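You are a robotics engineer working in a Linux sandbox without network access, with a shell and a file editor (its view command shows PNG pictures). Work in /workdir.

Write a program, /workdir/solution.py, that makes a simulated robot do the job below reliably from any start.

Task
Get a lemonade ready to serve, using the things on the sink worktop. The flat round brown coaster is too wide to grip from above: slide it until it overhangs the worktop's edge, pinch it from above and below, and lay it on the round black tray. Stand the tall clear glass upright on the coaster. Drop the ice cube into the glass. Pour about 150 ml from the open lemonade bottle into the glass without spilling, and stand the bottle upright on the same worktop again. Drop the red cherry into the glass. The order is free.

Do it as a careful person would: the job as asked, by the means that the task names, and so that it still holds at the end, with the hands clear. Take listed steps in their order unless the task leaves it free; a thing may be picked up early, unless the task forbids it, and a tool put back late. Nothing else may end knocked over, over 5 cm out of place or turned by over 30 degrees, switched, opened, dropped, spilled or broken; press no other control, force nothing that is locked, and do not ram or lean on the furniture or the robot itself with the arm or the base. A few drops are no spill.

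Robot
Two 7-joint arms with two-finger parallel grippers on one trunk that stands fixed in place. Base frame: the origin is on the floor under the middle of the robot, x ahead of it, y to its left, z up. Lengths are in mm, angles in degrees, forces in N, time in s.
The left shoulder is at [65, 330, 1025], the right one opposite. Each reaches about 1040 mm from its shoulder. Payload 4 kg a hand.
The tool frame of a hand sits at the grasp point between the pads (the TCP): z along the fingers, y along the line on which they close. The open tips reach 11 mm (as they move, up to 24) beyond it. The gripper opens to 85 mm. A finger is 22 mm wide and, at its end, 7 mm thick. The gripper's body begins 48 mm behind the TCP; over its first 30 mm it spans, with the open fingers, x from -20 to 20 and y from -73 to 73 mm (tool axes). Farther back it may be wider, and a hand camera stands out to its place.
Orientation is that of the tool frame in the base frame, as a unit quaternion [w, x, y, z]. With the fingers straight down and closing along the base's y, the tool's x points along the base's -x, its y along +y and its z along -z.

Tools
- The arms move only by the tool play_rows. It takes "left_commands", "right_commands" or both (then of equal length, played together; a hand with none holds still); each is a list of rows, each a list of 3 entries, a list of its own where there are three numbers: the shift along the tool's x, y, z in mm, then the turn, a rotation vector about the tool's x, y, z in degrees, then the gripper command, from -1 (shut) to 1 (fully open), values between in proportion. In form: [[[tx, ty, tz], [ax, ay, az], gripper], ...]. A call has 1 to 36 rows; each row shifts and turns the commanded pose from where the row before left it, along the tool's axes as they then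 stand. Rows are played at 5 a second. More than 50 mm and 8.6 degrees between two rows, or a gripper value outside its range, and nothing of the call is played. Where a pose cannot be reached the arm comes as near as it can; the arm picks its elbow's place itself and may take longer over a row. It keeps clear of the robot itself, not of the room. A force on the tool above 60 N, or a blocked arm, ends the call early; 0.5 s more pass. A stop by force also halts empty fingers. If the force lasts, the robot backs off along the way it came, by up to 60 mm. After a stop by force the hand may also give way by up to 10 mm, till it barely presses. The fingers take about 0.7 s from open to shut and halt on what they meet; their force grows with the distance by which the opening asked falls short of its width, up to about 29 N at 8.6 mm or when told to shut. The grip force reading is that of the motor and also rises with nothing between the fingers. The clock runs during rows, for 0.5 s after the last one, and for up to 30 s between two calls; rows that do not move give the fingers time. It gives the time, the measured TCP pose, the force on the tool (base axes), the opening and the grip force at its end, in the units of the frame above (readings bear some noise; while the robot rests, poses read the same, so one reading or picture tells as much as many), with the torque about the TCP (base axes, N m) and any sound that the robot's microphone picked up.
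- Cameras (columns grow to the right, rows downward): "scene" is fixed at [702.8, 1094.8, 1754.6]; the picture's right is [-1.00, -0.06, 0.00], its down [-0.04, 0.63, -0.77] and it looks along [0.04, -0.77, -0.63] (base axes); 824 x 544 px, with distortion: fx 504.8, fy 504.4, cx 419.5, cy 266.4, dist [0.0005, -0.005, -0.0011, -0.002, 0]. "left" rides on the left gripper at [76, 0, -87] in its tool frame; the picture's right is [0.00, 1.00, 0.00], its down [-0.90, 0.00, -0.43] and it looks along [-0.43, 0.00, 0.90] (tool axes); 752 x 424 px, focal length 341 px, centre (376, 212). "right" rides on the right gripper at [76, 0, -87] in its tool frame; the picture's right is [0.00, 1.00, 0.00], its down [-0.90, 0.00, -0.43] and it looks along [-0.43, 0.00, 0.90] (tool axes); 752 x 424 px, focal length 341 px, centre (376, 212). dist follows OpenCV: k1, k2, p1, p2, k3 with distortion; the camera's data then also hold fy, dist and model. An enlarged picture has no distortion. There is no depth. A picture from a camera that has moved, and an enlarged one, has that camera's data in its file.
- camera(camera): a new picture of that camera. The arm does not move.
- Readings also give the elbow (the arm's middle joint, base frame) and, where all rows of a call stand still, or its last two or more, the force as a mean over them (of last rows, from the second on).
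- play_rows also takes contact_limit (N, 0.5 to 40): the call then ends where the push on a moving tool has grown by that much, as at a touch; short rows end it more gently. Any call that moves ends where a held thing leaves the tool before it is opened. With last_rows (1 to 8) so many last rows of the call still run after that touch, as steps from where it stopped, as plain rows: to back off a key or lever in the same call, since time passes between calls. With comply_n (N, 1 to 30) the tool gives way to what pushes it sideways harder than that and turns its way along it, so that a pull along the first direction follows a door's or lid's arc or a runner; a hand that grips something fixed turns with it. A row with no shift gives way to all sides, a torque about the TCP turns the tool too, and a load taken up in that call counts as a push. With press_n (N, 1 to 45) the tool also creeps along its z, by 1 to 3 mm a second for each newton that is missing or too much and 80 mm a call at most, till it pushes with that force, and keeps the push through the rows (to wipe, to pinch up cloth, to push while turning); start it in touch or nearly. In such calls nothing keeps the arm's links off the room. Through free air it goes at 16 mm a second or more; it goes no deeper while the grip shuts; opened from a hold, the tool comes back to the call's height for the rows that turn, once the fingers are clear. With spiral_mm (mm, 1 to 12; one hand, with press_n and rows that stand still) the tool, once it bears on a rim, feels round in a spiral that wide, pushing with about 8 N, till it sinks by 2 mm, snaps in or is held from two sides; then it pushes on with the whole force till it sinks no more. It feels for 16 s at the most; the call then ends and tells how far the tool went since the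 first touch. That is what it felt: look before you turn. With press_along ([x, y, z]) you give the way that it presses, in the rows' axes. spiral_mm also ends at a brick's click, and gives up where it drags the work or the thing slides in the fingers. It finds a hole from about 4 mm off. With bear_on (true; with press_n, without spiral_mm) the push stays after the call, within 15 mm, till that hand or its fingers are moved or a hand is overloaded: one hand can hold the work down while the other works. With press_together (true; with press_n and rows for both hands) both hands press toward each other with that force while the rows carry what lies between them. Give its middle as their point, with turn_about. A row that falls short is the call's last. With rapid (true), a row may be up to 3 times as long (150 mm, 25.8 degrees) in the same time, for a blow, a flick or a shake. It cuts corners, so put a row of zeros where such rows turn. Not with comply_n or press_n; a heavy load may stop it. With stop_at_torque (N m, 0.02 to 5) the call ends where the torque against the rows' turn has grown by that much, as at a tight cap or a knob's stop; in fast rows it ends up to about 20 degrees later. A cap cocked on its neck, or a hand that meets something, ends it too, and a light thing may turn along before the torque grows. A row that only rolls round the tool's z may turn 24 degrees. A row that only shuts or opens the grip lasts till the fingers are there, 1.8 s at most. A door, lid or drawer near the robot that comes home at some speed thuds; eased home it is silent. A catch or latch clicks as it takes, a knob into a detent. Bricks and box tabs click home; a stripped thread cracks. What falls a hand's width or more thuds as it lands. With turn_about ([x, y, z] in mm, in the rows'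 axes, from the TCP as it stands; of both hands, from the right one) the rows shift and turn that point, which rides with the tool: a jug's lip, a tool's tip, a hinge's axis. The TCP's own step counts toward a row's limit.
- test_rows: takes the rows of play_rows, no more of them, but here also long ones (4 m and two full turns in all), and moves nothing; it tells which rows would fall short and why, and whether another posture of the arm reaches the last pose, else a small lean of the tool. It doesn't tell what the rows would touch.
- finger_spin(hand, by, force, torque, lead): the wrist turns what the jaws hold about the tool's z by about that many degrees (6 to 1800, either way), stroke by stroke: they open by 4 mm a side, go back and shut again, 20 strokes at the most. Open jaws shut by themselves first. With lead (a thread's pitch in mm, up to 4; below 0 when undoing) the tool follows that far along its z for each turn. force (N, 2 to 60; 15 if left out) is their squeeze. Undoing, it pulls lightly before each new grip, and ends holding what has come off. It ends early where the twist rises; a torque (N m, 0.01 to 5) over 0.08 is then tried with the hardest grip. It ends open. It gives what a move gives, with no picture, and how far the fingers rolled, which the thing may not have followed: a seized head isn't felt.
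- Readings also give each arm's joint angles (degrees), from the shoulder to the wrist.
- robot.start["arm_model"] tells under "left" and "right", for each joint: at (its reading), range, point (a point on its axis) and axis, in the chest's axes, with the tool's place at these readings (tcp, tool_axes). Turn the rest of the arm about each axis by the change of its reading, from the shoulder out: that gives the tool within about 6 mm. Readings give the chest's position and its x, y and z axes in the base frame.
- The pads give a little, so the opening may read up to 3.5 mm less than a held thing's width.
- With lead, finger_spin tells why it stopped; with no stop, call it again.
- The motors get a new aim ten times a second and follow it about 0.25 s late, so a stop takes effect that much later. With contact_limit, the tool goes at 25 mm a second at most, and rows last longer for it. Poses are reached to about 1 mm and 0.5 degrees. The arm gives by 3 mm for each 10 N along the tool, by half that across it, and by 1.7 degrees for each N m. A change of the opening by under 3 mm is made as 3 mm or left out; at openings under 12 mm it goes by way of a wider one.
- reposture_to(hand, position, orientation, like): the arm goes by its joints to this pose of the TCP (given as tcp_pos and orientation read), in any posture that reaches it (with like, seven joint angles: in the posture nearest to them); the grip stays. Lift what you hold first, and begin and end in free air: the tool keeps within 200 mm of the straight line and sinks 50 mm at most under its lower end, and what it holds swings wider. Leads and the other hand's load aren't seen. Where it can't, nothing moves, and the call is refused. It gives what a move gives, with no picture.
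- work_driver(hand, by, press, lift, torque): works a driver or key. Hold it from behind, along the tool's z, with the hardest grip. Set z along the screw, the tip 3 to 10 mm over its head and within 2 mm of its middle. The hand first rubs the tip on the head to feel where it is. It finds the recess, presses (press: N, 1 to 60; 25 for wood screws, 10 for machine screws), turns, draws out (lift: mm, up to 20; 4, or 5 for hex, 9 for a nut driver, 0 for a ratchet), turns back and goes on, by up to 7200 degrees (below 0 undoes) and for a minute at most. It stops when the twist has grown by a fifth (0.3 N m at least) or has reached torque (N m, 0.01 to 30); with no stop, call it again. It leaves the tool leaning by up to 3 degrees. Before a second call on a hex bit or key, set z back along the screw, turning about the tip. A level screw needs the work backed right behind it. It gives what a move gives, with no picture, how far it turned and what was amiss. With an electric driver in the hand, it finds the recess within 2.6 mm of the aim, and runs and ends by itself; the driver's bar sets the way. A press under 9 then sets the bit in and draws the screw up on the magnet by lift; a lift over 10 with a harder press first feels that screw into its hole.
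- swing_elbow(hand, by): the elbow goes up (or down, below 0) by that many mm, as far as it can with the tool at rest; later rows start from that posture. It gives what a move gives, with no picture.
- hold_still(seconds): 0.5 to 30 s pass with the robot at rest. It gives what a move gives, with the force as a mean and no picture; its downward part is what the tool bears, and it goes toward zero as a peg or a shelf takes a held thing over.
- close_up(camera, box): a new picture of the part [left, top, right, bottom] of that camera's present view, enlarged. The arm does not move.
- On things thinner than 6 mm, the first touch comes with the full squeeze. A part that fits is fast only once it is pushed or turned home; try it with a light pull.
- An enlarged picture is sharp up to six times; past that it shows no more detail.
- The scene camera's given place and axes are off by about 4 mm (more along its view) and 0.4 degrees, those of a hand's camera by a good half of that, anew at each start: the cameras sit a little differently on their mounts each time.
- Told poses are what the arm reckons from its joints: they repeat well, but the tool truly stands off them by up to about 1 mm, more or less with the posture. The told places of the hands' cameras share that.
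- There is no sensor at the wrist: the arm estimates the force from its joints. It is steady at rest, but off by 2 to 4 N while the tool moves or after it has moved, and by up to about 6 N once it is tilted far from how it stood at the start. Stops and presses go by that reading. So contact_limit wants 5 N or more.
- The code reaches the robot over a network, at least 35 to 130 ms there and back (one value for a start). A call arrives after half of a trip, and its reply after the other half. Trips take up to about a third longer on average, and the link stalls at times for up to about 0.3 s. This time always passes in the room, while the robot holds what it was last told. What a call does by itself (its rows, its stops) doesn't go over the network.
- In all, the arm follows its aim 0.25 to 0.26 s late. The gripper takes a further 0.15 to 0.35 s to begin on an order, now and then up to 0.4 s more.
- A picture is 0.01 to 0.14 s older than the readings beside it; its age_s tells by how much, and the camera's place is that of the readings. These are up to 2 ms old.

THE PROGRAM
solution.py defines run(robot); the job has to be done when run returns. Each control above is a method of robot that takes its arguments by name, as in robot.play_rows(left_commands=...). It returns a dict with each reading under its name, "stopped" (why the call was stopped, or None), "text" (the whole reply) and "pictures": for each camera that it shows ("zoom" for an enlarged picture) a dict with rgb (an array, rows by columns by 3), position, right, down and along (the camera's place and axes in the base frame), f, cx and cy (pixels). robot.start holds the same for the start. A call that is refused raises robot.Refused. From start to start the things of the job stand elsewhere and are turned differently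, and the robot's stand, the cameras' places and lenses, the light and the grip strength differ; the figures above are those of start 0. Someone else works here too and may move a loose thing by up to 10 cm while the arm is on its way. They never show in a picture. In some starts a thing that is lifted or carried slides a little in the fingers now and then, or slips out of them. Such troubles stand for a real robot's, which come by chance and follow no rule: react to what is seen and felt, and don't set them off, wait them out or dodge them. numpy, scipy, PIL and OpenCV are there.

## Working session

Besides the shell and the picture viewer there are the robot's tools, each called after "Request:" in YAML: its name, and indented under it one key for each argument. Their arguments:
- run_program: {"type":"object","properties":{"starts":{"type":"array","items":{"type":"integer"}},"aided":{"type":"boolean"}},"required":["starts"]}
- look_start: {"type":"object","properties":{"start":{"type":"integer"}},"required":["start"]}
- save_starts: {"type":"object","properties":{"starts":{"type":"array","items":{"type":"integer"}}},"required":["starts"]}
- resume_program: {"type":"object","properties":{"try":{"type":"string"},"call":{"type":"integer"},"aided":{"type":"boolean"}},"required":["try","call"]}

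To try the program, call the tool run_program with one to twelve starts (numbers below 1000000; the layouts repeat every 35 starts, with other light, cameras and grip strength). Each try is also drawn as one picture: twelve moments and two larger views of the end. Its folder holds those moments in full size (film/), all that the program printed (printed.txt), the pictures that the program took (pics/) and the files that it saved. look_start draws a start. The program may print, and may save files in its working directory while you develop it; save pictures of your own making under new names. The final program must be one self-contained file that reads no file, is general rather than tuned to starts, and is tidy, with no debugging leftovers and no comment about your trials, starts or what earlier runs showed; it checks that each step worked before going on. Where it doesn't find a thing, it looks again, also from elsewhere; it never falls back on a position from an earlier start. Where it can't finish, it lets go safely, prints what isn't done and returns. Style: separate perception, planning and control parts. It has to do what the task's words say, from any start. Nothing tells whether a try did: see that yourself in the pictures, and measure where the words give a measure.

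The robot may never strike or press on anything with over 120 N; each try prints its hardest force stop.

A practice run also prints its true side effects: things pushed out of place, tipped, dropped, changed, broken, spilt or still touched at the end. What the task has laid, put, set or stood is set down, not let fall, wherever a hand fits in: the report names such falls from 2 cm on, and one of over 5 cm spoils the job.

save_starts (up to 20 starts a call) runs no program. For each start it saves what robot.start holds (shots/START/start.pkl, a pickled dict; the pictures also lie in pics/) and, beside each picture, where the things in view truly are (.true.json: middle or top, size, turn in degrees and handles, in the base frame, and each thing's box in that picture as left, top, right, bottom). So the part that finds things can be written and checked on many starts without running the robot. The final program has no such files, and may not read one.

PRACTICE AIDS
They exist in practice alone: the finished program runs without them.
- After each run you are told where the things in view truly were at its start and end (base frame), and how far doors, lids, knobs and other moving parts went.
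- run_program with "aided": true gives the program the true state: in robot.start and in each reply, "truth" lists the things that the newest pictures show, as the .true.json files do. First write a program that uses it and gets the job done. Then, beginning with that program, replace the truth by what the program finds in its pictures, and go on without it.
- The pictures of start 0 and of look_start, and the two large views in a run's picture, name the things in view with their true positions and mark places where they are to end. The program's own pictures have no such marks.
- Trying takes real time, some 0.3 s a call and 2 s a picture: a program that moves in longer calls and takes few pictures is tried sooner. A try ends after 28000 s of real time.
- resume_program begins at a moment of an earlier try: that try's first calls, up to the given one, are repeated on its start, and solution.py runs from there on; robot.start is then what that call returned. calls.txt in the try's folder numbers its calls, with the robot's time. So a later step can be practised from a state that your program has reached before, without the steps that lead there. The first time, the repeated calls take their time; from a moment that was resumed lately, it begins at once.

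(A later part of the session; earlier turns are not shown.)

```bash
cd /workdir; cat src/32_judge.py src/34_moves.py
```

```text
MARGIN = 6.0    # that the hand keeps from things


@dataclass
class Leg:
    """Poses that a hand passes in straight lines, and what it must keep clear on the way."""
    poses: list
    cost: float = 0.0
    opening: float = OPEN
    ignore: tuple = ()       # things that the hand or its load is meant to touch
    carries: Hold = None
    takes: Hold = None       # what the hand holds after this leg
    looks: int = 2           # how many of the first poses are for looking at the thing to be taken
    margin: float = MARGIN
    tilt: object = None


@dataclass
class Plan:
    """Legs for one hand, one after the other, with the joint angles at their poses."""
    side: str
    poses: tuple = ()
    postures: tuple = ()
    hold: Hold = None
    legs: tuple = ()
    cost: float = 0.0

    @property
    def last_leg(self):
        """The same plan from where its last leg begins."""
        count = len(self.legs[-1].poses) + 1
        return replace(self, poses=self.poses[-count:], postures=self.postures[-count:])

    def way_along(self, leg):
        return list(self.poses[-1:] or leg.poses[:1]) + leg.poses


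class Judge:
    """Tells which legs an arm can follow without touching anything, and ranks them."""

    LINK_RADIUS = 55.0
    STRENGTH = 33.8    # N m that the shoulder can still lift

    def __init__(self, arms, world, bystanders, variety):
        """bystanders: for each arm, the plan that it is taken to follow while the other one moves.
        variety: the most that is added to a leg's cost by chance, so that a plan that failed gives way to others."""
        self.arms, self.world, self.variety = arms, world, variety
        self.bystander = {side: cKDTree(self.bulk(bystanders[OTHER[side]])) for side in SIDES}

    def bulk(self, plan):
        """Points along an arm and along its load, at all poses of a plan."""
        points = list(self.arms[plan.side].links(np.array(plan.postures)))
        if plan.hold:
            axis = plan.hold.point(np.linspace(0 * UP, SHAPES[plan.hold.name][-1][1] * UP, 4))
            points += [pose.place(axis) for pose in plan.poses]
        return np.vstack(points)

    def gap_to_other_arm(self, side, points):
        return self.bystander[side].query(points, distance_upper_bound=250.0)[0] - self.LINK_RADIUS - 25.0

    def hand_gap(self, side, poses, leg):
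        """The least room that hand and load have between these poses; below zero the way is blocked."""
        shape, ignore = hand_points(leg.opening), leg.ignore
        keep = np.where(np.arange(len(shape)) < PAD_POINTS, -1.0, 4.0)
        if leg.carries:
            shape, ignore = np.vstack([shape, leg.carries.points]), ignore + (leg.carries.name,)
            keep = np.r_[keep, np.full(len(leg.carries.points), -8.0)]
        passed = sweep(poses, 20.0, 5.0)
        points = np.array([pose.p for pose in passed])[:, None] + shape @ np.array([pose.R.T for pose in passed])
        if (self.world.gap_to_room(points) < keep).any():
            return -1.0
        gap = self.world.gap_to_things(points, ignore).min() - leg.margin
        if leg.takes:
            shutting = [hand_points(width)[:PAD_POINTS] for width in np.arange(WIDTHS[leg.takes.name], leg.opening, 12)]
            gap = min(gap, self.world.gap_to_things(poses[-1].place(shutting), ignore).min())
        if gap < 0:
            return gap
        column = gap_to_cylinder(points, self.arms[side].shoulder, 65.0, 70.0)
        return min(gap, column.min(), self.gap_to_other_arm(side, points[::3, ::3]).min())

    def clearance(self, pose, opening):
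        """The room that an empty hand has in this pose."""
        points = pose.place(hand_points(opening))
        return min(self.world.gap_to_room(points).min(), self.world.gap_to_things(points).min())

    def arm_gap(self, side, links):
        """The room that elbow and forearm have."""
        forearm = links[:, Arm.ELBOW:Arm.WRIST + 1]
        lowest = forearm - UP * self.LINK_RADIUS / 2
        gap = np.minimum(self.world.gap_to_things(lowest), self.world.gap_to_room(lowest))
        return np.minimum(gap, self.gap_to_other_arm(side, forearm)).min(1) - self.LINK_RADIUS

    def follow(self, side, ways, q, loads=0.0):
        """Tracks ways of equal length from the postures q; gives the postures and a cost for each way."""
        arm, postures = self.arms[side], []
        reached, loads = np.ones(len(ways), bool), np.broadcast_to(loads, len(ways))
        slack, bend, gap, reserve = np.full((4, len(ways)), 99.0)
        for k in range(1, len(ways[0])):
            ends = [way[k - 1:k + 1] for way in ways]
            count = 1 + int(max(max(distance / 70, angle / 14) for distance, angle in (a.gap(b) for a, b in ends)))
            steps = [a.toward(b, np.arange(1, count + 1) / count) for a, b in ends]
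            for i in range(count):
                last = i == count - 1
                q, miss = arm.solve(q, [way[i] for way in steps], 7 if last else 4)
                links = arm.links(q)
                reached &= miss < (2.0 if last else 8.0)
                slack, bend = np.minimum(slack, arm.slack(q)), np.minimum(bend, q[:, 3])
                gap = np.minimum(gap, self.arm_gap(side, links))
                reserve = np.minimum(reserve, self.STRENGTH - arm.moment(links, loads))
            postures.append(q)
        cost = (np.maximum(0, 15 - slack) / 6 + np.maximum(0, 35 - bend) / 10 + np.maximum(0, 25 - gap) / 15
                + np.maximum(0, 2 - reserve) + np.maximum(0, arm.swivel(links) - 40) / 30
                + np.maximum(0, 150 - arm.elbow_height(q)) / 100)
        return np.stack(postures, 1), np.where(reached & (gap > 0) & (reserve > 0), cost, np.inf)

    def appended(self, side, offers):
        """For offers of (plan, leg, cost): the plans with the leg added, where it can be followed."""
        if offers[0][0].poses:
            q = np.array([plan.postures[-1] for plan, _, _ in offers])
        else:
            q = self.arms[side].postures_for([leg.poses[0] for _, leg, _ in offers])
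            offers = offers * (len(q) // len(offers))
        longest = max(len(leg.poses) for _, leg, _ in offers)
        ways = [plan.way_along(leg) + leg.poses[-1:] * (longest - len(leg.poses)) for plan, leg, _ in offers]
        loads = [MASSES.get(leg.carries.name, 0.0) if leg.carries else 0.0 for _, leg, _ in offers]
        postures, costs = self.follow(side, ways, q, loads)
        return [Plan(side, plan.poses + tuple(leg.poses), plan.postures + tuple(angles[:len(leg.poses)]),
                     leg.takes or plan.hold, plan.legs + (leg,), cost + more)
                for (plan, leg, cost), angles, more in zip(offers, postures, costs) if np.isfinite(more)]

    def extend(self, plans, stage, wanted):
        """The plans, each with a leg of this stage added; the likeliest are judged first, till there are enough."""
        offers = sorted(((plan, leg, plan.cost + leg.cost + self.variety * random.random())
                         for plan in plans for leg in stage(plan)), key=lambda offer: offer[2])
        found, batch = [], []
        for index, (plan, leg, cost) in enumerate(offers, 1):
            gap = self.hand_gap(plan.side, plan.way_along(leg), leg)
            if gap >= 0:
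                batch.append((plan, leg, cost + max(0.0, 20 - gap) / 12))
            if batch and (len(batch) == 8 + 2 * wanted or index == len(offers)):
                found, batch = sorted(found + self.appended(plan.side, batch), key=lambda p: p.cost), []
                if len(found) >= wanted and found[0].cost < cost + 1.0:
                    break
        return found[:2 * wanted]

    def search(self, start, *stages):
        """Plans that lead from the start through one leg of each stage; best first."""
        for wanted in (3, 24):
            plans, exhausted = [start], True
            for stage in stages:
                plans = self.extend(plans, stage, wanted)
                exhausted &= len(plans) < wanted
            if plans or exhausted:
                break
        return plans

    def swing_is_clear(self, side, start, goal):
        """Whether the hand stays clear while the joints turn evenly from one posture to another."""
        p, R, _, _ = self.arms[side].forward(start + np.linspace(0, 1, 20)[:, None] * (goal - start))
        points = p[:, None] + hand_points(OPEN) @ R.transpose(0, 2, 1)
        return min(self.world.gap_to_room(points).min(), self.world.gap_to_things(points).min()) > 20


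def sighting(target, R, below, distance):
    """The pose with axes R whose camera has the target at this distance, so many degrees under the fingers' line."""
    ray = np.array([-np.sin(np.radians(below)), 0.0, np.cos(np.radians(below))])
    return holding(EYE + distance * ray, target, R)


def lowest_corner(opening, pitch):
    """In the tool frame: the middle of the fingertips' lower edge, for a hand that is pitched down."""
    return np.array([-11.0 if pitch < 90 else 0.0, 0.0, fingertip(opening)])


def pad_point(opening, pitch, height):
    """In the tool frame: the point that lies so high over the fingertips' lower edge, and best within the pads."""
    inward, p = np.interp(pitch, (50, 70, 90), (0.7 * height, 0.85 * height, 11.0)), np.radians(pitch)
    return np.array([inward - 11.0, 0.0, fingertip(opening) - (height - inward * np.cos(p)) / np.sin(p)])


def station(side, arm):
    """A plan that has an idle hand out of the other arm's way."""
    outward = 55.0 if side == "left" else -55.0
    pose = Pose(arm.shoulder + heading(outward) * 400 + UP * 245, aim(outward, 70))
    return Plan(side, (pose,), (arm.postures_for([pose])[0],), legs=(Leg([pose]),))


@dataclass
class Tilt:
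    """Poses of the hand that tip the bottle about its lip over the glass."""
    hold: Hold
    glass: np.ndarray
    azimuth: float     # where the hand points
    sense: float       # +1 tips the bottle's mouth to the hand's right

    ANGLES = (0, 30, 45, 60, 75, 90, 110)
    SHORT = (100, 40, 10, 8, 7, 7, 7)          # of the lip, before the middle of the glass
    ABOVE = (140, 110, 75, 38, 24, 20, 20)     # of the lip, over the rim

    @property
    def flow(self):
        return heading(self.azimuth - 90 * self.sense)

    def lip(self, angle):
        short, above = np.interp(angle, self.ANGLES, self.SHORT), np.interp(angle, self.ANGLES, self.ABOVE)
        return self.glass - self.flow * short + UP * (GLASS_HEIGHT + above)

    def pose(self, angle):
        lip = UP * BOTTLE_HEIGHT + heading(self.hold.azimuth - 90 * self.sense) * (MOUTH_RADIUS - 2)
        R = turn(heading(self.azimuth), self.sense * angle) @ self.hold.level(self.azimuth)
        return holding(self.hold.point(lip), self.lip(angle), R)

    def poses(self, begin, end):
        between = [angle for angle in self.ANGLES if min(begin, end) < angle < max(begin, end)]
        return [self.pose(angle) for angle in sorted(between, reverse=end < begin) + [end]]


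class Dosing:
    """Decides how the bottle is tipped, from the amounts that are seen in the glass after each step."""

    YIELD, WEIR = 25.0, 15.0    # ml that a degree frees; ml that flow in a step at one degree over the brim

    def __init__(self, amount):
        self.amount, self.gain = amount, 0.0

    def note(self, amount):
        self.amount, self.gain = amount, float(np.clip(amount - self.amount, 0.0, 18.0))

    def is_enough(self):
        """Whether the stream that is still under way makes up what is missing."""
        return self.amount + 0.7 * self.gain >= SERVING

    def step(self):
        """Degrees by which to tip on, for a flow that dwindles as the glass fills."""
        wanted = float(np.clip((SERVING - self.amount) / 3, 4.0, 12.0))
        return wanted / self.YIELD + 0.6 * (wanted - self.gain) / self.WEIR


class Moves:
    """The ways in which each thing can be handled. A stage yields the legs that might follow a plan."""

    TOP_GRASPS = (  # the pitch; that of the look before, and its sight line, oblique because steel glares from above
        (40, 40, 12), (50, 50, 4), (90, 90, 38), (82, 82, 44), (68, 50, 4), (90, 50, 4))
    FITS = (  # room between the pads, margin, how far off the thing's middle (of its width), and the cost of that
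        (36, MARGIN, 0, 0.0), (20, MARGIN, 0, 0.7), (11, 0.0, 0, 2.5), (11, 0.0, -0.3, 4.0), (11, 0.0, 0.3, 4.0))
    FORK_OPENING, PINCH_OPENING, LAY_OPENING = 55.0, 50.0, 26.0
    RESTS_INSIDE = 15.0    # of the coaster's middle, behind the worktop's edge
    LIFT = 66.0            # of a carried thing's foot: it clears the tray's rim even if the thing slides a little

    def __init__(self, arms, world):
        self.arms, self.world = arms, world

    def azimuths(self, side, place, widest, step):
        """Directions in which a hand may point at a place, with their turn from the arm's own."""
        outward = azimuth_of(place - self.arms[side].shoulder)
        return [(outward + swing, abs(swing)) for swing in np.arange(-widest, widest + 1, step)]

    def reach_cost(self, side, place):
        return apart(place, self.arms[side].shoulder) / 400

    # ---- a free hand ----

    def views(self, target, azimuth, elevation, distance):
        """Poses from which the camera sees a target, as nearly as they may in this direction."""
        def stage(plan):
            for swing, nearer, below in itertools.product(range(-45, 46, 15), (1.0, 0.85, 1.2), (20, 10)):
                pose = sighting(target, aim(azimuth + swing, elevation - below), below, distance * nearer)
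                yield Leg([pose], abs(swing) / 15 + abs(1 - nearer) * 6 + (below < 20) * 0.5
                          + self.reach_cost(plan.side, target))
        return stage

    @staticmethod
    def transits(goal):
        """Ways to a pose: straight, or up, across and down."""
        def stage(plan):
            now = plan.poses[-1]
            yield Leg([goal])
            for height in (1130.0, 1210.0, 1290.0):
                over = [pose.at_height(max(height, pose.p[2])) for pose in (now, goal)]
                yield Leg(over + [goal], height / 2000)
                yield Leg([over[0], Pose(over[1].p, now.R), over[1], goal], 0.2 + height / 2000)
        return stage

    def heights(self, pose):
        """Poses in free air near this one, at which the arm can change its posture."""
        def stage(plan):
            inward = unit(vec(self.arms[plan.side].shoulder - pose.p, 0.0))
            for pull, height, lean in itertools.product((0, 80, 160, 240, -80), (1270, 1210, 1130), (0, 25)):
                high = Pose(pose.p + inward * pull, turn(np.cross(UP, inward), lean) @ pose.R)
                deep = max(0.0, self.world.worktop.coordinates(high.p)[0] - 150)
                yield Leg([high.at_height(max(height, pose.p[2]))],
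                          abs(pull) / 200 + deep / 100 + (1270 - height) / 60 + lean / 15)
        return stage

    # ---- the coaster ----

    def forks(self, slant):
        """Two fingertips are stood behind the coaster, to draw it to the edge at this slant."""
        place, azimuth = self.world.places["coaster"], self.world.worktop.azimuth + slant
        seated = np.sqrt(COASTER_RADIUS ** 2 - (self.FORK_OPENING / 2) ** 2)

        def stage(plan):
            for pitch in (75, 88, 60, 50):
                start = holding(lowest_corner(self.FORK_OPENING, pitch),
                                place + heading(azimuth) * (seated + 20) + UP * 1.5, aim(azimuth, pitch))
                touching = start.moved(-heading(azimuth) * (20 - 4.5 / np.tan(np.radians(pitch))))
                poses = [start.moved(-heading(azimuth) * back + UP * rise)
                         for back, rise in ((130, 130), (70, 60), (0, 25), (0, 0))]
                yield Leg(poses, abs(pitch - 75) / 30 + abs(slant) / 30 + self.reach_cost(plan.side, place),
                          self.FORK_OPENING, ("coaster",), takes=Hold.of("coaster", place, touching), looks=3)
        return stage

    def draws(self, plan):
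        now, worktop = plan.poses[-1], self.world.worktop
        pull = -heading(plan.hold.azimuth)
        inside = worktop.coordinates(now.place(plan.hold.foot))[0]
        end = now.moved(pull * (inside - self.RESTS_INSIDE) / (-pull @ heading(worktop.azimuth)))
        from_corner = worktop.coordinates(end.place(plan.hold.foot))[1] - worktop.right_end
        if from_corner > 28:
            yield Leg([end], max(0.0, 75 - from_corner) / 30, self.FORK_OPENING, carries=plan.hold)

    def leaves(self, plan):
        ahead = heading(plan.hold.azimuth)
        clear = plan.poses[-1].moved(ahead * 8)
        yield Leg([clear, clear.moved(UP * 30), clear.moved(UP * 110 - ahead * 50)], 0.0, self.FORK_OPENING,
                  ("coaster",))

    def drags(self, plan):
        """Shut fingertips are set on a coaster that lies on the tray's rim, and drag it down its slope."""
        world, place, tray = self.world, self.world.places["coaster"], self.world.places["tray"]
        goals = [tray + unit(vec(place - tray, 0.0)) * 40]
        if world.beyond_rim(place) > 0:
            goals = [tray + heading(azimuth_of(place - tray) + off) * 248 for off in range(-40, 41, 10)]
        for goal, (azimuth, swing) in itertools.product(goals, self.azimuths(plan.side, place, 90, 30)):
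            others = world.cylinders(but=("tray", "coaster"))
            room = min((gap_to_cylinder(goal, *cylinder) for cylinder in others), default=COASTER_RADIUS)
            way, R = vec(goal - place, 0.0), aim(azimuth, 90)
            over = holding(UP * fingertip(0), vec(place, tray[2] + 50) + unit(way) * 12, R)
            if world.worktop.margin(goal) > 25:
                yield Leg([sighting(place, R, 38, distance) for distance in (300, 230)] + [over, over.moved(way)],
                          apart(goal, place) / 50 + swing / 90 + max(0.0, COASTER_RADIUS - room) / 5
                          + self.reach_cost(plan.side, place), 0.0, ("coaster",))

    def pinches(self, plan):
        """A level hand takes the overhang by its faces, with the lower finger clear of the worktop."""
        place, worktop = self.world.places["coaster"], self.world.worktop
        inside = worktop.coordinates(place)[0]
        for slant, roll in itertools.product(range(-50, 51, 10), (90, -90)):
            a = np.radians(slant)
            short = max(24.0, (inside + 5 + 11 * abs(np.sin(a))) / np.cos(a))
            if short < COASTER_RADIUS - 10:
                azimuth = worktop.azimuth + slant
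                pinch = holding(UP * fingertip(0), place + UP * COASTER_THICKNESS / 2 - heading(azimuth) * short,
                                aim(azimuth, 0, roll))
                before = pinch.backed(45)
                yield Leg([before.moved(UP * 120), before, pinch], short / 12 + self.reach_cost(plan.side, place),
                          self.PINCH_OPENING, ("coaster",), takes=Hold.of("coaster", place, pinch), looks=1)

    def lays(self, plan):
        """The coaster is taken up and in over the worktop, and comes down on the tray with its far edge first."""
        hold, now, goal = plan.hold, plan.poses[-1], self.world.places["tray"] + UP * TRAY_FLOOR
        far_edge = hold.point(heading(hold.azimuth) * COASTER_RADIUS)
        for (azimuth, swing), (lift, inward, cost) in itertools.product(
                self.azimuths(plan.side, goal, 60, 15), ((80, 60, 0.2), (80, 0, 1.2), (200, 60, 0.5), (200, 0, 1.5))):
            R = turn(heading(azimuth + 90), 40) @ hold.level(azimuth)
            down = holding(far_edge, goal + heading(azimuth) * COASTER_RADIUS + UP * 3, R)
            raised = now.moved(UP * lift + heading(self.world.worktop.azimuth) * inward)
            yield Leg([now.moved(UP * 18), raised, down.moved(UP * (lift - 15) - heading(azimuth) * 50), down],
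                      swing / 60 + cost, COASTER_THICKNESS, carries=hold)

    def lowerings(self, plan):
        """The open lower finger takes the coaster's near edge down to the tray and slips out."""
        now = plan.poses[-1]
        ahead = unit(vec(now.R[:, 2], 0.0))
        far_edge = now.place(plan.hold.point(heading(plan.hold.azimuth) * COASTER_RADIUS))
        under = np.array([0.0, -np.sign(now.R[2, 1]) * (self.LAY_OPENING / 2 + 7), fingertip(self.LAY_OPENING)])
        low = holding(under, vec(far_edge - ahead * 90, self.world.places["tray"][2] + TRAY_FLOOR + 5), now.R)
        out = low.moved(-ahead * 20)
        yield Leg([low, out, out.moved(-ahead * 40 + UP * 110)], 0.0, self.LAY_OPENING, ("coaster",))

    # ---- glass and bottle ----

    def side_grasps(self, name):
        place = self.world.places[name]
        styles, rise = {"glass": (((10, 88), (25, 98), (40, 115)), 0),
                        "bottle": (((0, 100), (12, 100), (20, 100)), 65)}[name]

        def stage(plan):
            for (azimuth, swing), (pitch, height) in itertools.product(self.azimuths(plan.side, place, 75, 15), styles):
                grasp = Pose(place + UP * height, aim(azimuth, pitch))
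                poses = [grasp.backed(back).moved(UP * rise * share)
                         for back, share in ((150, 1), (90, 1), (66, 0.5), (44, 0), (22, 0), (0, 0))]
                yield Leg(poses, swing / 60 + pitch / 30 + self.reach_cost(plan.side, place),
                          ignore=(name,), takes=Hold.of(name, place, grasp), looks=5)
        return stage

    def detours(self, plan, end):
        """Ways for a load, with a cost for each: straight, nearer to the robot, high up, or first drawn in."""
        start, shoulder = self.lifted(plan), self.arms[plan.side].shoulder
        yield [start, end], 0.0
        for share, pull in itertools.product((0.15, 0.5), (100, 190)):
            between = start.toward(end, [share])[0]
            yield [start, between.moved(unit(vec(shoulder - between.p, 0.0)) * pull), end], 0.2 + pull / 400
        yield [start, start.moved(UP * 140), end.at_height(start.p[2] + 140), end], 1.5
        inward = unit(vec(shoulder - start.p, 0.0)) * 110
        yield [plan.poses[-1].moved(inward + UP * 12), start.moved(inward), end], 3.0

    def lifted(self, plan):
        """The pose above the plan's last one in which the load's foot is at carrying height or more."""
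        now = plan.poses[-1]
        return now.moved(UP * max(0.0, self.world.worktop.height + self.LIFT - now.place(plan.hold.foot)[2]))

    def carries(self, goal, halts=False):
        """The thing stays upright and is stood at the goal. It may halt where the camera sees the goal past it."""
        def stage(plan):
            hold, start = plan.hold, plan.poses[-1]
            for azimuth, swing in self.azimuths(plan.side, goal, 60, 20):
                down = holding(hold.foot, goal, hold.level(azimuth))
                over = holding(hold.foot, vec(goal, self.world.worktop.height + self.LIFT), down.R)
                aside = heading(azimuth + 90) * np.copysign(160, (start.p - goal) @ heading(azimuth + 90))
                halt = over.moved(aside - heading(azimuth) * 150) if halts else over
                for way, cost in self.detours(plan, halt):
                    yield Leg(way + [over, down], cost + swing / 60, WIDTHS[hold.name], ("coaster",), hold)
        return stage

    @staticmethod
    def releases(plan):
        clear = plan.poses[-1].backed(85)
        rise = 65 if plan.hold.name == "bottle" else 10
        yield Leg([clear, clear.backed(45).moved(UP * rise)], ignore=(plan.hold.name,))

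    def pour_starts(self, plan):
        """The bottle is brought beside the glass, so that it will pour toward the other arm."""
        glass = self.world.places["glass"]
        for azimuth, swing in self.azimuths(plan.side, glass, 45, 15):
            tilt = Tilt(plan.hold, glass, azimuth, 1.0 if plan.side == "left" else -1.0)
            for way, cost in self.detours(plan, tilt.pose(0)):
                yield Leg(way, cost + swing / 60, 2 * BOTTLE_RADIUS, carries=plan.hold, tilt=tilt)

    @staticmethod
    def pours(plan):
        tilt = plan.legs[-1].tilt
        yield Leg(tilt.poses(0, tilt.ANGLES[-1]), 0.0, 2 * BOTTLE_RADIUS, carries=plan.hold, tilt=tilt)

    def watches(self, tilt):
        """The other hand looks into the glass from the side, across the stream."""
        target = tilt.glass + UP * 75

        def stage(plan):
            for slant, distance in itertools.product(range(20, 161, 10), (290, 340, 400)):
                azimuth = tilt.azimuth + tilt.sense * slant
                pose = holding(EYE, target - heading(azimuth) * distance + UP * 195, aim(azimuth, 0))
                yield Leg([pose], abs(slant - 50) / 30 + distance / 100)
        return stage

    # ---- ice and cherry ----

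    def top_grasps(self, name):
        place, width = self.world.places[name], WIDTHS[name]
        middle = place + UP * SHAPES[name][0][1] / 2

        def stage(plan):
            outward = azimuth_of(place - self.arms[plan.side].shoulder)
            azimuths = [(azimuth, swing / 90) for azimuth, swing in self.azimuths(plan.side, place, 120, 20)]
            if name == "ice":
                azimuths = [(self.world.ice_yaw + quarter + off,
                             abs(off) / 10 + abs(wrap(self.world.ice_yaw + quarter + off - outward)) / 90)
                            for quarter in range(0, 360, 90) for off in (0, -12, 12, -26, 26)]
            for (azimuth, cost), (pitch, view_pitch, below) in itertools.product(azimuths, self.TOP_GRASPS):
                R = aim(azimuth, pitch)
                poses = [sighting(middle, aim(azimuth, view_pitch), below, distance) for distance in (260, 190)]
                cost += (pitch - view_pitch) / 60 + self.reach_cost(plan.side, place)
                cost += abs(pitch - 50) / 80 if name == "ice" else (90 - pitch) / 15
                for room, margin, off, tight in self.FITS:
                    grasp = holding(pad_point(width, pitch, middle[2] - place[2] - 2.0),
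                                    middle + heading(azimuth) * off * width, R)
                    yield Leg(poses + [grasp.backed(45), grasp], cost + tight, width + room, (name, "coaster"),
                              takes=Hold.of(name, place, grasp), margin=margin)
        return stage

    def drops(self, plan):
        """The thing is brought to where the camera sees the glass's floor, then near the glass and over its mouth."""
        hold, start, glass = plan.hold, self.lifted(plan), self.world.places["glass"]
        middle = hold.point(UP * SHAPES[hold.name][0][1] / 2)
        taken = np.degrees(np.arcsin(-hold.upright[2, 2]))
        for (azimuth, swing), pitch in itertools.product(self.azimuths(plan.side, glass, 60, 20), (30, 40, 50, 65)):
            view = sighting(glass + UP * 30, aim(azimuth, 23), 22, 320)
            over = holding(middle, glass + UP * (GLASS_HEIGHT + 24), aim(azimuth, pitch))
            near = over.moved(-heading(azimuth) * 75 + UP * 15)
            high = [pose.at_height(near.p[2] + 80) for pose in (start, view)]
            for way, more in ([start], 0.0), ([start, high[0]], 0.4), ([start, *high], 0.8):
                yield Leg(way + [view, near, over], swing / 60 + abs(pitch - taken) / 60 + more, WIDTHS[hold.name],
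                          ("coaster",), hold, margin=0.0 if more else MARGIN)

    # ---- free places ----

    def free_places(self, name, near):
        """Places on the worktop where a thing would stand well apart from the others, nearest first."""
        worktop = self.world.worktop
        places = np.array([worktop.at(inward, leftward) for inward in range(80, 420, 40)
                           for leftward in range(-600, 600, 40)])
        room = np.minimum(self.world.gap_to_things(places, (name,)), worktop.margin(places) + 30)
        room = np.minimum(room, gap_to_cylinder(places, self.world.places["tray"], TRAY_RADIUS, TRAY_RIM) + 30)
        return sorted(places[room > 100], key=lambda place: apart(place, near))
```

```bash
cd /workdir; cat src/36_planner.py src/40_control.py src/50_job.py
```

```text
class Planner:
    """Chooses the hand and the poses for a step. Each method gives its plans best first."""

    SUITABLE = 3.0    # the cost up to which a posture is as good as the planned one

    def __init__(self, arms, world, bystanders, variety=0.0):
        self.arms, self.world, self.bystanders = arms, world, bystanders
        self.moves, self.judge = Moves(arms, world), Judge(arms, world, bystanders, variety)

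    def supposing(self, name, place):
        return Planner(self.arms, self.world.with_place(name, place), self.bystanders, self.judge.variety)

    def by_either_hand(self, *stages, sides=SIDES):
        return sorted((plan for side in sides for plan in self.judge.search(Plan(side), *stages)),
                      key=lambda plan: plan.cost)

    def onward(self, state, *stages):
        """Plans that go on from where a hand is now."""
        return self.judge.search(state, *stages)

    # ---- the steps ----

    def push(self):
        """Draw the coaster to a place on the edge at which it can be pinched."""
        plans, moves = [], self.moves
        for slant in sorted(range(-60, 61, 12), key=abs):
            pushes = self.by_either_hand(moves.forks(slant), moves.draws, moves.leaves)
            if pushes:
                spot = pushes[0].legs[1].poses[-1].place(pushes[0].hold.foot)
                pinches = self.supposing("coaster", spot).pinch()
                plans += [replace(push, cost=push.cost + pinches[0].cost) for push in pushes if pinches]
            if plans and min(plan.cost for plan in plans) < 8.5 + abs(slant) / 12:
                break
        return sorted(plans, key=lambda plan: plan.cost)

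    def drag(self):
        return self.by_either_hand(self.moves.drags)

    def pinch(self):
        return self.by_either_hand(self.moves.pinches, self.moves.lays, self.moves.lowerings)

    def shift(self, name, goal, halts=False):
        return self.by_either_hand(self.moves.side_grasps(name), self.moves.carries(goal, halts), self.moves.releases)

    def drop(self, name):
        return self.by_either_hand(self.moves.top_grasps(name), self.moves.drops)

    def pour(self):
        plans = self.by_either_hand(self.moves.side_grasps("bottle"), self.moves.pour_starts, self.moves.pours)
        return [plan for plan in plans if self.watch(plan)] or plans

    def watch(self, pouring):
        """Plans for the other hand that let it see a pouring and keep out of its way."""
        bystanders = {**self.bystanders, pouring.side: pouring.last_leg}
        return Judge(self.arms, self.world, bystanders, self.judge.variety).search(
            Plan(OTHER[pouring.side]), self.moves.watches(pouring.legs[-1].tilt))

    def make_room(self, plan_step, needed):
        """Plans that stand the glass or the bottle aside, if that frees the way for a step that needs other things."""
        for name in ("glass", "bottle"):
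            if name in needed or name not in self.world.places or self.world.rests_on(name, "tray", TRAY_RADIUS):
                continue
            if plan_step(self.supposing(name, None)):
                for place in self.moves.free_places(name, self.world.places[name])[:12]:
                    plans = self.shift(name, place)
                    if plans and plan_step(self.supposing(name, place)):
                        return plans
        return []

    # ---- getting there ----

    def escape(self, state, opening):
        """The short way out for a hand that stands too close to something; none if it stands free."""
        now = state.poses[-1]
        if self.judge.clearance(now, opening) > MARGIN + 4:
            return []
        ways = [[now, now.backed(back), now.backed(back).moved(UP * rise)]
                for back, rise in ((0, 110), (40, 90), (90, 60), (90, 0))]
        _, costs = self.judge.follow(state.side, ways, np.tile(state.postures[-1], (len(ways), 1)))
        room = [np.mean([min(self.judge.clearance(pose, opening), 20.0) for pose in sweep(way, 15.0, 5.0)])
                for way in ways]
        return ways[np.argmax(room - np.minimum(costs, 100.0))][1:]

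    def fitted(self, plan, arrivals):
        """Ways that arrive at the plan's first pose, dearer as they leave the arm less able to go on; best first."""
        postures = np.array([plan.postures[0]] + [way.postures[-1] for way in arrivals])
        _, costs = self.judge.follow(plan.side, [plan.poses[:1] + plan.poses] * len(postures), postures)
        costs, elbows = np.minimum(costs, 6.0), self.arms[plan.side].links(postures)[:, Arm.ELBOW]
        strays = np.linalg.norm(elbows - elbows[0], axis=1)
        extras = 3 * np.maximum(0, costs - costs[0]) + np.maximum(0, strays - 90) / 35
        return sorted((replace(way, cost=way.cost + extra) for way, extra in zip(arrivals, extras[1:])),
                      key=lambda way: way.cost)

    def suits(self, state, plan):
        """Whether an arm that has come to the plan's first pose is about as able to go on as was planned."""
        return self.fitted(plan, [state])[0].cost < self.SUITABLE

    def direct_way(self, state, plan, limit):
        """Poses that lead to the plan's first pose without a change of posture and within a cost, or None."""
        ways = self.fitted(plan, self.onward(state, self.moves.transits(plan.poses[0])))
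        return ways[0].poses[1:] if ways and ways[0].cost < limit else None

    def ways_with_swing(self, state, plan):
        """A way up into free air, and those that lead from there, in a new posture, down to the plan."""
        downs = self.fitted(plan, self.judge.search(Plan(plan.side), self.moves.heights(plan.poses[0]),
                                                    self.moves.transits(plan.poses[0])))
        options = [(up, [down for down in downs
                         if self.judge.swing_is_clear(plan.side, up.postures[-1], down.postures[0])])
                   for up in self.onward(state, self.moves.heights(state.poses[-1])) or [state]]
        return min(((up, downs) for up, downs in options if downs), key=lambda pair: pair[0].cost + pair[1][0].cost,
                   default=(state, []))


# ======================================================================
# Control
# ======================================================================

FAST, STEADY, SLOW, CREEP = (45.0, 8.0), (24.0, 4.5), (12.0, 3.0), (2.5, 1.0)   # mm and degrees a row
ROWS_A_CALL = 36
GRIPS = {  # the openings asked in turn, and the widths that the thing may then have; the soft cherry is eased into
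    "coaster": ((0.0,), 3, 10), "glass": ((0.0,), 56, 68), "bottle": ((0.0,), 52, 70), "ice": ((0.0,), 21, 30),
    "cherry": ((28.0, 22.0, 16.5), 17.2, 21.5)}


class Trouble(Exception):
    """A step did not go as planned."""


class Link:
    """The calls to the robot, and its latest readings."""

    def __init__(self, robot):
        self.robot, self.readings = robot, robot.start

    @property
    def clock(self):
        return self.readings["clock"]

    def call(self, tool, **arguments):
        try:
            reply = getattr(self.robot, tool)(**arguments)
        except self.robot.Refused as refusal:
            raise Trouble(f"{tool} was refused: {refusal}") from refusal
        if "left_tcp_pos" in reply:
            self.readings = reply
        return reply


class Hand:
    """One arm with its gripper and its camera."""

    def __init__(self, link, side):
        self.link, self.side = link, side
        self.opening, self.hold = OPEN, None
        self.goal, self.settles_at = None, -1.0
        self.lens = Picture(link.readings["pictures"][side]).in_frame(self.measured)
        self.eye = find_eye(self.lens)

    def reading(self, name):
        return self.link.readings[f"{self.side}_{name}"]

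    @property
    def measured(self):
        w, x, y, z = self.reading("orientation")
        return Pose(np.array(self.reading("tcp_pos"), float), Rotation.from_quat([x, y, z, w]).as_matrix())

    @property
    def pose(self):
        """Where the hand comes to rest: the readings show that only a while after a move."""
        return self.goal if self.link.clock < self.settles_at else self.measured

    @property
    def posture(self):
        return np.array(self.reading("joint angles"), float)

    @property
    def width(self):
        return float(np.clip(self.reading("gripper_width"), 0.0, OPEN))

    @property
    def state(self):
        """The hand as it is now, as the beginning of a plan."""
        return Plan(self.side, (self.pose,), (self.posture,), self.hold)

    def has(self, name):
        _, low, high = GRIPS[name]
        return low <= self.width <= high

    def rows(self, poses):
        """The rows that lead through these poses, the first of which is where the hand stands."""
        return [[a.local(b.p).tolist(), rotation_vector(a.R.T @ b.R).tolist(), 2 * self.opening / OPEN - 1]
                for a, b in zip(poses, poses[1:])]

    def play(self, poses, **options):
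        """Plays a row for each step between the poses; gives the reason if the hand was stopped."""
        for begin in range(0, len(poses) - 1, ROWS_A_CALL):
            part, self.settles_at = poses[begin:begin + ROWS_A_CALL + 1], -1.0
            stopped = self.link.call("play_rows", **{f"{self.side}_commands": self.rows(part)}, **options)["stopped"]
            if stopped or (self.hold and not self.has(self.hold.name)):
                return stopped or "its load is gone"
            distance, angle = self.measured.gap(part[-1])
            if distance > 10 or angle > 4:
                return f"it fell short by {distance:.0f} mm and {angle:.0f} degrees"
            self.goal, self.settles_at = part[-1], self.link.clock + 0.8
        return None

    def can_follow(self, poses):
        reply = self.link.call("test_rows", **{f"{self.side}_commands": self.rows([self.pose, *poses])})
        return "fall short" not in reply["text"]

    def move(self, poses, pace=FAST):
        """Goes through the poses in straight lines, and makes sure of the arrival and of the load."""
        passed = [self.pose]
        for pose in poses:
            if max(passed[-1].gap(pose)) > 0.7:
                passed += sweep([passed[-1], pose], *pace)
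        stopped = self.play(passed[1:])
        if stopped:
            raise Trouble(f"the {self.side} hand was stopped: {stopped}")

    def carry(self, poses):
        """Like move, but makes sure first that the load has come up."""
        self.move(poses[:1], STEADY)
        self.move(poses[1:], STEADY)

    def nudge(self, pose):
        """Plays at least one row toward a pose, however near it is."""
        stopped = self.play(sweep([self.pose, pose], *SLOW))
        if stopped:
            raise Trouble(f"the {self.side} hand was stopped: {stopped}")

    def feel(self, pose, force=7.0):
        """Creeps toward a pose until something is touched; tells whether something was."""
        touched = self.play(sweep([self.pose, pose], *CREEP), contact_limit=force)
        if self.hold and not self.has(self.hold.name):
            raise Trouble(f"the {self.hold.name} has left the {self.side} hand")
        return bool(touched)

    def wipe(self, shift, force=8.0):
        """Shifts the hand while its fingertips keep pressing on what they touch."""
        rows = self.rows(sweep([self.measured, self.measured.moved(shift)], 4.0, 1.0))[:ROWS_A_CALL]
        self.settles_at = -1.0
        self.link.call("play_rows", **{f"{self.side}_commands": rows}, press_n=force)

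    def swing(self, pose, posture):
        """Goes by the joints into another posture; tells whether the robot found a way."""
        x, y, z, w = Rotation.from_matrix(pose.R).as_quat().tolist()
        self.settles_at = -1.0
        try:
            stopped = self.link.call("reposture_to", hand=self.side, position=pose.p.tolist(),
                                     orientation=[w, x, y, z], like=posture.tolist())["stopped"]
        except Trouble:
            return False
        if stopped:
            raise Trouble(f"the {self.side} arm was stopped: {stopped}")
        return True

    def raise_elbow(self):
        self.link.call("swing_elbow", hand=self.side, by=400)

    def open_to(self, opening):
        self.opening, self.hold = float(min(opening, OPEN)), None
        self.play([self.pose] * 2)

    def take(self, hold):
        """Shuts the fingers and makes sure that the thing is between them."""
        wide = self.opening
        for opening in GRIPS[hold.name][0]:
            self.open_to(opening)
        if not self.has(hold.name):
            width = self.width
            self.open_to(wide)
            raise Trouble(f"the fingers shut to {width:.0f} mm and did not hold the {hold.name}")
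        self.hold = hold

    def picture(self, around=None):
        """The camera's whole view, or the part of it around some points, enlarged."""
        if around is None:
            data = self.link.call("camera", camera=self.side)["pictures"][self.side]
        else:
            box = self.lens.box_around(self.pose.local(around))
            data = self.link.call("close_up", camera=self.side, box=box)["pictures"]["zoom"]
        pose, fingers = self.measured, [finger_parts(self.width, side) for side in (1, -1)]
        hidden = [np.vstack(pair) for parts in fingers for pair in zip(parts, parts[1:3])]
        hidden += [np.vstack([parts[2], parts[2] - UP * 25]) for parts in fingers]
        return Picture({**data, "position": pose.place(self.eye)}, [pose.place(part) for part in hidden])


# ======================================================================
# The job
# ======================================================================

class Changed(Trouble):
    """Something is not where the plan had it, so that a new plan is needed."""


class Blocked(Trouble):
    """There is no plan for a step while the things stand as they do."""


class Lost(Trouble):
    """A thing is not seen where it was looked for."""

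    def __init__(self, name):
        super().__init__(f"the {name} is not in sight")
        self.name = name


class Crew:
    """Both hands, with what they know of the room: moves them about and keeps that knowledge fresh."""

    def __init__(self, robot):
        start = robot.start
        self.link = Link(robot)
        self.hands = {side: Hand(self.link, side) for side in SIDES}
        self.arms = {side: Arm(start["arm_model"][side], start["chest position"], start["chest axes"])
                     for side in SIDES}
        self.stations = {side: station(side, self.arms[side]) for side in SIDES}
        self.world, self.setbacks = None, 0

    def holder(self, name):
        return next((hand for hand in self.hands.values() if hand.hold and hand.hold.name == name), None)

    def planner(self):
        """A planner that takes an idle arm to be at its station."""
        return self.planner_with({side: hand.state if hand.hold else self.stations[side]
                                  for side, hand in self.hands.items()})

    def present_planner(self):
        return self.planner_with({side: hand.state for side, hand in self.hands.items()})

    def planner_with(self, bystanders):
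        return Planner(self.arms, self.world, bystanders, float(np.clip(self.setbacks - 1, 0, 4)) / 2)

    def straighten(self, hand):
        """Raises an elbow that has sunk to one side."""
        arm = self.arms[hand.side]
        if arm.swivel(arm.links(hand.posture[None]))[0] > 35:
            hand.raise_elbow()

    def onward(self, hand, *stages, such_that=bool):
        """The best plan that goes on from where the hand is, and that the robot can follow."""
        self.stand_by(OTHER[hand.side])
        self.straighten(hand)
        for plan in self.present_planner().onward(hand.state, *stages)[:6]:
            if hand.can_follow(plan.poses[1:]) and such_that(plan):
                return plan
        raise Trouble(f"the {hand.side} hand has no way to go on")

    # ---- moving a free hand ----

    def travel(self, plan):
        """Brings a hand to the plan's first pose, in a posture that suits the plan; tells whether there was a way."""
        hand, planner = self.hands[plan.side], self.present_planner()
        hand.move(planner.escape(hand.state, hand.width), STEADY)
        hand.opening = plan.legs[0].opening
        if self.go_directly(hand, plan, planner.SUITABLE) and planner.suits(hand.state, plan):
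            return True
        return self.go_with_swing(hand, plan) or self.go_directly(hand, plan, np.inf)

    def go_directly(self, hand, plan, limit):
        way = self.present_planner().direct_way(hand.state, plan, limit)
        if way is None or not hand.can_follow([*way, *plan.poses[1:]]):
            return False
        hand.move(way)
        self.straighten(hand)
        return True

    def go_with_swing(self, hand, plan):
        up, downs = self.present_planner().ways_with_swing(hand.state, plan)
        hand.move(up.poses[1:])
        for down in downs[:4]:
            if hand.swing(down.poses[0], down.postures[0]):
                hand.move(down.poses[1:])
                self.straighten(hand)
                return True
        return False

    def stand_by(self, side):
        hand, plan = self.hands[side], self.stations[side]
        if not hand.hold and hand.pose.gap(plan.poses[0])[0] > 20 and not self.travel(plan):
            raise Trouble(f"the {side} hand cannot get out of the way")

    def begin(self, plans, what):
        """Brings a hand to the beginning of the first plan that the robot can follow."""
        firsts = list({id(plan.legs[0]): plan.legs[0] for plan in plans}.values())
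        for alike in ([plan for plan in plans if plan.legs[0] is leg] for leg in firsts[:5]):
            hand = self.hands[alike[0].side]
            self.stand_by(OTHER[hand.side])
            if self.travel(alike[0]):
                for plan in alike:
                    if hand.can_follow(plan.poses):
                        return plan
        raise Trouble(f"no way was found to {what}")
```

```bash
cd /workdir; cat src/52_look.py src/54_steps.py
```

```text
    # ---- looking ----

    SURVEYS = (  # inward and leftward of the point looked at, slant toward the middle, elevation, distance
        [(inward, 350 * side, slant * -side, elevation, distance) for side in (1, -1) for
         inward, slant, elevation, distance in ((160, -35, 57, 530), (390, -20, 42, 660), (390, 20, 42, 660),
                                                (160, 35, 57, 530))],
        [(inward, leftward, slant, 50, 560) for leftward in (-480, -200, 200, 480)
         for inward, slant in ((130, -25), (400, 25))])

    def view(self, target, slant, elevation, distance):
        """Brings the camera of a free hand to see a target; gives that hand, or None if it cannot get there."""
        planner = self.planner()
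        stage = planner.moves.views(target, self.world.worktop.azimuth + slant, elevation, distance)
        try:
            plans = planner.by_either_hand(stage, sides=[side for side in SIDES if not self.hands[side].hold])
            return self.hands[self.begin(plans, "look there").side]
        except Trouble:
            return None

    def tour(self, views):
        """Pictures of the worktop from these views."""
        pictures = []
        for inward, leftward, *sight in views:
            target = self.world.worktop.at(inward, leftward)
            hand = self.view(target, *sight)
            if hand:
                middle = target + np.vstack([circle(230, 12), circle(130, 12) + UP * 160])
                pictures += [hand.picture(), hand.picture(middle)]
        return pictures

    def glance(self):
        """A first idea of the room, from all three cameras as they stand."""
        scene = Picture(self.link.call("camera", camera="scene")["pictures"]["scene"])
        return find_room([scene] + [hand.picture() for hand in self.hands.values()])

    def survey(self):
        """Finds the worktop and everything on it, from more sides while something is missing."""
        found, pictures = self.glance() or self.glance(), []
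        if found is None:
            raise Lost("tray")
        for views in self.SURVEYS:
            self.world = unexplored(found)
            pictures += self.tour(views)
            self.world = found = find_all(pictures) or found
            if all(name in self.world.places or self.search(name, pictures) for name in WIDTHS):
                break

    def inspect(self, name, place, slants):
        """Looks around a place from close by, till the thing is seen plainly or from two sides; tells whether."""
        height, others, hints = SHAPES[name][-1][1], self.world.with_place(name, None), []
        for slant in slants:
            hand = self.view(place + UP * height / 2, slant, 48, 260 + height + 200 * (name == "tray"))
            if hand:
                pictures = [hand.picture(), hand.picture(place + corners((-55, 55), (-55, 55), (0, height)))]
                found = sightings(others, name, pictures, place)[0]
                if found.score >= SEEN[name]:
                    plain = found.score >= SEEN[name] + 0.12 and apart(found.place, place) < 30
                    if plain or any(apart(found.place, hint) < 10 for hint in hints):
                        self.world = noted(self.world, name, found)
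                        return True
                    place = found.place
                    hints.append(place)
        return False

    def search(self, name, pictures):
        """Inspects the places at which these pictures hint at a thing; tells whether it was found."""
        guesses = sightings(self.world, name, pictures)[:4]
        return any(self.inspect(name, guess.place, (20, -35, 0)) for guess in guesses)

    def look_for(self, name, hand):
        """Finds a thing again near its last place, and notices what else was moved; gives the whole view."""
        around = self.world.places[name] + body_points(name) * [1.6, 1.6, 1.15]
        pictures = [hand.picture(), hand.picture(around)]
        held = [other.hold.name for other in self.hands.values() if other.hold]
        self.world = notice_moves(self.world, pictures, but=(name, *held))
        found = find_near(self.world, name, pictures)
        if found is None:
            raise Lost(name)
        self.world = noted(self.world, name, found)
        return pictures[0]

    def relocate(self, name):
        """Looks for a lost thing from other sides, and then all over the worktop; tells whether it was found."""
        if name in self.world.places and self.inspect(name, self.world.places[name], (0, -45, 45, 20)):
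            return True
        known, pictures = self.world if name == "tray" else self.world.with_place(name, None), []
        for views in self.SURVEYS:
            self.world = unexplored(known)
            pictures += self.tour(views)
            self.world = known
            if self.search(name, pictures):
                return True
        return False


@dataclass
class Step:
    what: str
    do: Callable
    needs: tuple            # things whose places must be known
    is_done: Callable
    after: "Step" = None


class Job(Crew):
    """The steps of the job."""

    def __init__(self, robot):
        super().__init__(robot)
        self.poured = 0.0

    def place_of(self, name):
        if name not in self.world.places:
            raise Lost(name)
        return self.world.places[name]

    def plans_for(self, plan_step, *needed):
        """Plans for a step with these things; the glass or the bottle is first stood aside if it is in the way."""
        plans = plan_step(self.planner())
        if plans:
            return plans
        aside = self.planner().make_room(plan_step, needed)
        if not aside:
            raise Blocked(f"no hand can get at the {needed[0]}")
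        hold, down = aside[0].hold, aside[0].legs[1].poses[-1]
        self.stand(self.take_upright(hold.name, aside), down.place(hold.foot))
        raise Changed(f"the {hold.name} was in the way")

    def approach(self, name, plans):
        """Brings a hand near a thing, looking at it on the way; gives the hand and the rest of its leg."""
        plan, planned = self.begin(plans, f"take the {name}"), self.world
        hand, leg, shift = self.hands[plan.side], plan.legs[0], np.zeros(3)
        for pose in leg.poses[:leg.looks]:
            hand.move([pose.moved(shift)], STEADY)
            self.look_for(name, hand)
            shift = self.world.places[name] - planned.places[name]
            turned = abs(wrap(self.world.ice_yaw - planned.ice_yaw, 90)) if name == "ice" else 0.0
            room = self.present_planner().judge.hand_gap(hand.side, [p.moved(shift) for p in leg.poses], leg)
            if np.linalg.norm(shift) > 15 or turned > 10 or room < -3:
                raise Changed(f"the {name} or something near it is not where it was")
        return hand, replace(leg, poses=[pose.moved(shift) for pose in leg.poses[leg.looks:]])

    def shift_of(self, name, hand, planned):
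        """Looks at the thing to which a hand is bringing something; gives how far it is off the planned place."""
        self.look_for(name, hand)
        if apart(planned, self.world.places[name]) > 15:
            raise Changed(f"the {name} is not where it was")
        return self.world.places[name] - planned

    # ---- the coaster ----

    def draw_coaster_to_edge(self):
        hand, leg = self.approach("coaster", self.plans_for(Planner.push, "coaster"))
        start = leg.poses[-1]
        hand.move([start.moved(UP * 10)], SLOW)
        touched = hand.feel(start.moved(-UP * 12), 6.0)
        rise = hand.pose.p[2] - start.p[2]
        if not touched or rise > 3.0:
            raise Trouble("the fingertips did not come down on the worktop")
        hand.move([start.moved(UP * (rise + 1.8))], CREEP)
        moves = self.planner().moves
        drawn = next(moves.draws(replace(hand.state, hold=leg.takes)), None)
        if drawn is None:
            raise Changed("the coaster would come too near the worktop's corner")
        hand.move(drawn.poses, SLOW)
        self.world = self.world.with_place("coaster", self.world.set_down("coaster", hand.pose.place(leg.takes.foot)))
        hand.move(next(moves.leaves(replace(hand.state, hold=leg.takes))).poses, STEADY)
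        self.look_for("coaster", hand)

    def drag_coaster_off_rim(self):
        hand, leg = self.approach("coaster", self.plans_for(Planner.drag, "coaster"))
        over, end = leg.poses
        hand.move([over], STEADY)
        if not hand.feel(over.moved(-UP * 50), 6.0):
            raise Trouble("the fingertips did not come down on the coaster")
        hand.wipe(end.p - over.p)
        hand.move([hand.pose.moved(UP * 80)], STEADY)
        place = self.world.places["coaster"] + end.p - over.p
        self.world = self.world.with_place("coaster", self.world.set_down("coaster", place))
        if not self.relocate("coaster"):
            raise Lost("coaster")

    def pinch_coaster(self):
        plans = self.planner().pinch()
        if not plans:
            self.draw_coaster_to_edge()
            plans = self.planner().pinch()
        hand, leg = self.approach("coaster", plans)
        before, pinch = leg.poses
        hand.move([before, pinch.backed(16)], STEADY)
        if hand.feel(pinch):
            hand.move([hand.pose.backed(8)], SLOW)
        hand.take(Hold.of("coaster", self.world.places["coaster"], hand.pose))
        return hand

    def lay_coaster(self):
        if not self.holder("coaster") and self.world.beyond_rim(self.world.places["coaster"]) < COASTER_RADIUS + 10:
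            return self.drag_coaster_off_rim()
        hand = self.holder("coaster") or self.pinch_coaster()
        moves = self.planner().moves
        carry, lowering = self.onward(hand, moves.lays, moves.lowerings).legs
        hand.carry(carry.poses[:-1])
        with suppress(Lost):
            self.shift_of("tray", hand, self.world.places["tray"])
        hand.move(carry.poses[-1:], SLOW)
        self.world = self.world.with_place("coaster", self.world.places["tray"] + UP * TRAY_FLOOR)
        hand.open_to(lowering.opening)
        hand.move(lowering.poses[:-1], (5.0, 1.0))
        hand.move(lowering.poses[-1:], STEADY)
        self.look_for("coaster", hand)

    # ---- glass and bottle ----

    def take_upright(self, name, plans):
        hand, leg = self.approach(name, plans)
        hand.move(leg.poses, SLOW)
        hand.take(leg.takes)
        return hand

    def carry_upright(self, hand, poses):
        """Carries the glass or the bottle in short stretches, and looks after each whether it has slid down.
        The hand's own camera sees the bottle's neck only when it has slid far."""
        name, planned = hand.hold.name, hand.hold.foot
        for pose in sweep([hand.pose, *poses], 45.0, 13.0)[1:]:
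            hand.move([pose], STEADY)
            hand.hold = hand.hold.slid(find_slide(hand.picture(), hand.measured, hand.hold, 6) * UP)
            if np.linalg.norm(hand.hold.foot - planned) > 10:
                foot = hand.pose.place(hand.hold.foot)
                if foot[2] > self.world.set_down(name, foot)[2] + 10:
                    raise Changed(f"the {name} has slid in the fingers")
                self.set_down(hand)
                raise Lost(name)

    def set_down(self, hand):
        """Lowers what a hand holds till it rests, and lets it go there."""
        name, foot = hand.hold.name, hand.pose.place(hand.hold.foot)
        place = self.world.set_down(name, foot)
        below = hand.pose.moved(place - foot - UP * 35)
        if not hand.feel(below) or (hand.pose.p[2] > below.p[2] + 43 and not hand.feel(below)):
            raise Trouble(f"the {name} met nothing to stand on")
        self.world = self.world.with_move(name, place)
        hand.open_to(OPEN)

    def stand(self, hand, goal, base=None):
        """Stands the held thing at a place, or on a base that is looked at before and after."""
        name, moves, shift = hand.hold.name, self.planner().moves, np.zeros(3)
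        carry, release = self.onward(hand, moves.carries(goal, bool(base)), moves.releases).legs
        *way, over, down = carry.poses
        self.carry_upright(hand, way)
        if base:
            shift = self.shift_of(base, hand, self.world.places[base])
        self.carry_upright(hand, [holding(hand.hold.foot, over.place(carry.carries.foot) + shift, over.R)])
        self.set_down(hand)
        hand.move([pose.moved(hand.pose.p - down.p) for pose in release.poses], STEADY)
        if base:
            self.look_for(base, hand)
        self.look_for(name, hand)

    def stand_glass(self):
        goal = self.world.places["coaster"] + UP * COASTER_THICKNESS
        hand = self.holder("glass") or self.take_upright(
            "glass", self.plans_for(lambda planner: planner.shift("glass", goal, halts=True), "glass"))
        self.stand(hand, self.world.places["coaster"] + UP * COASTER_THICKNESS, "coaster")

    # ---- ice and cherry ----

    def take_small(self, name):
        hand, leg = self.approach(name, self.plans_for(lambda planner: planner.drop(name), name, "glass"))
        above, grasp = leg.poses
        hand.move([above], STEADY)
        if hand.feel(grasp):
            if hand.pose.gap(grasp)[0] > 6:
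                raise Trouble(f"a finger came down on the {name}")
            hand.move([hand.pose.moved(UP * 3)], CREEP)
        hand.take(leg.takes)
        return hand

    def drop(self, name):
        hand = self.holder(name) or self.take_small(name)
        *way, view, near, over = self.onward(hand, self.planner().moves.drops).legs[0].poses
        glass = self.world.places["glass"]
        lower_part = glass + corners((-40, 40), (-40, 40), (0, 75))
        hand.carry([*way, view])
        self.shift_of("glass", hand, glass)
        before = hand.picture(lower_part)
        hand.move([near], STEADY)
        shift = self.shift_of("glass", hand, glass)
        hand.move([over.moved(shift)], SLOW)
        hand.open_to(hand.width + 18)
        self.world = self.world.with_place(name, glass + shift + UP * GLASS_FLOOR)
        hand.move([near, view], STEADY)
        if novelty(before, hand.picture(lower_part), glass) < 3.0:
            self.make_sure_of_drop(name)
        else:
            self.look_for("glass", hand)

    def make_sure_of_drop(self, name):
        """A thing that was let go over the glass but is not seen in it is there only if it is nowhere else."""
        inside = self.world.places[name]
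        if not self.relocate(name):
            self.world = self.world.with_place(name, inside)
```

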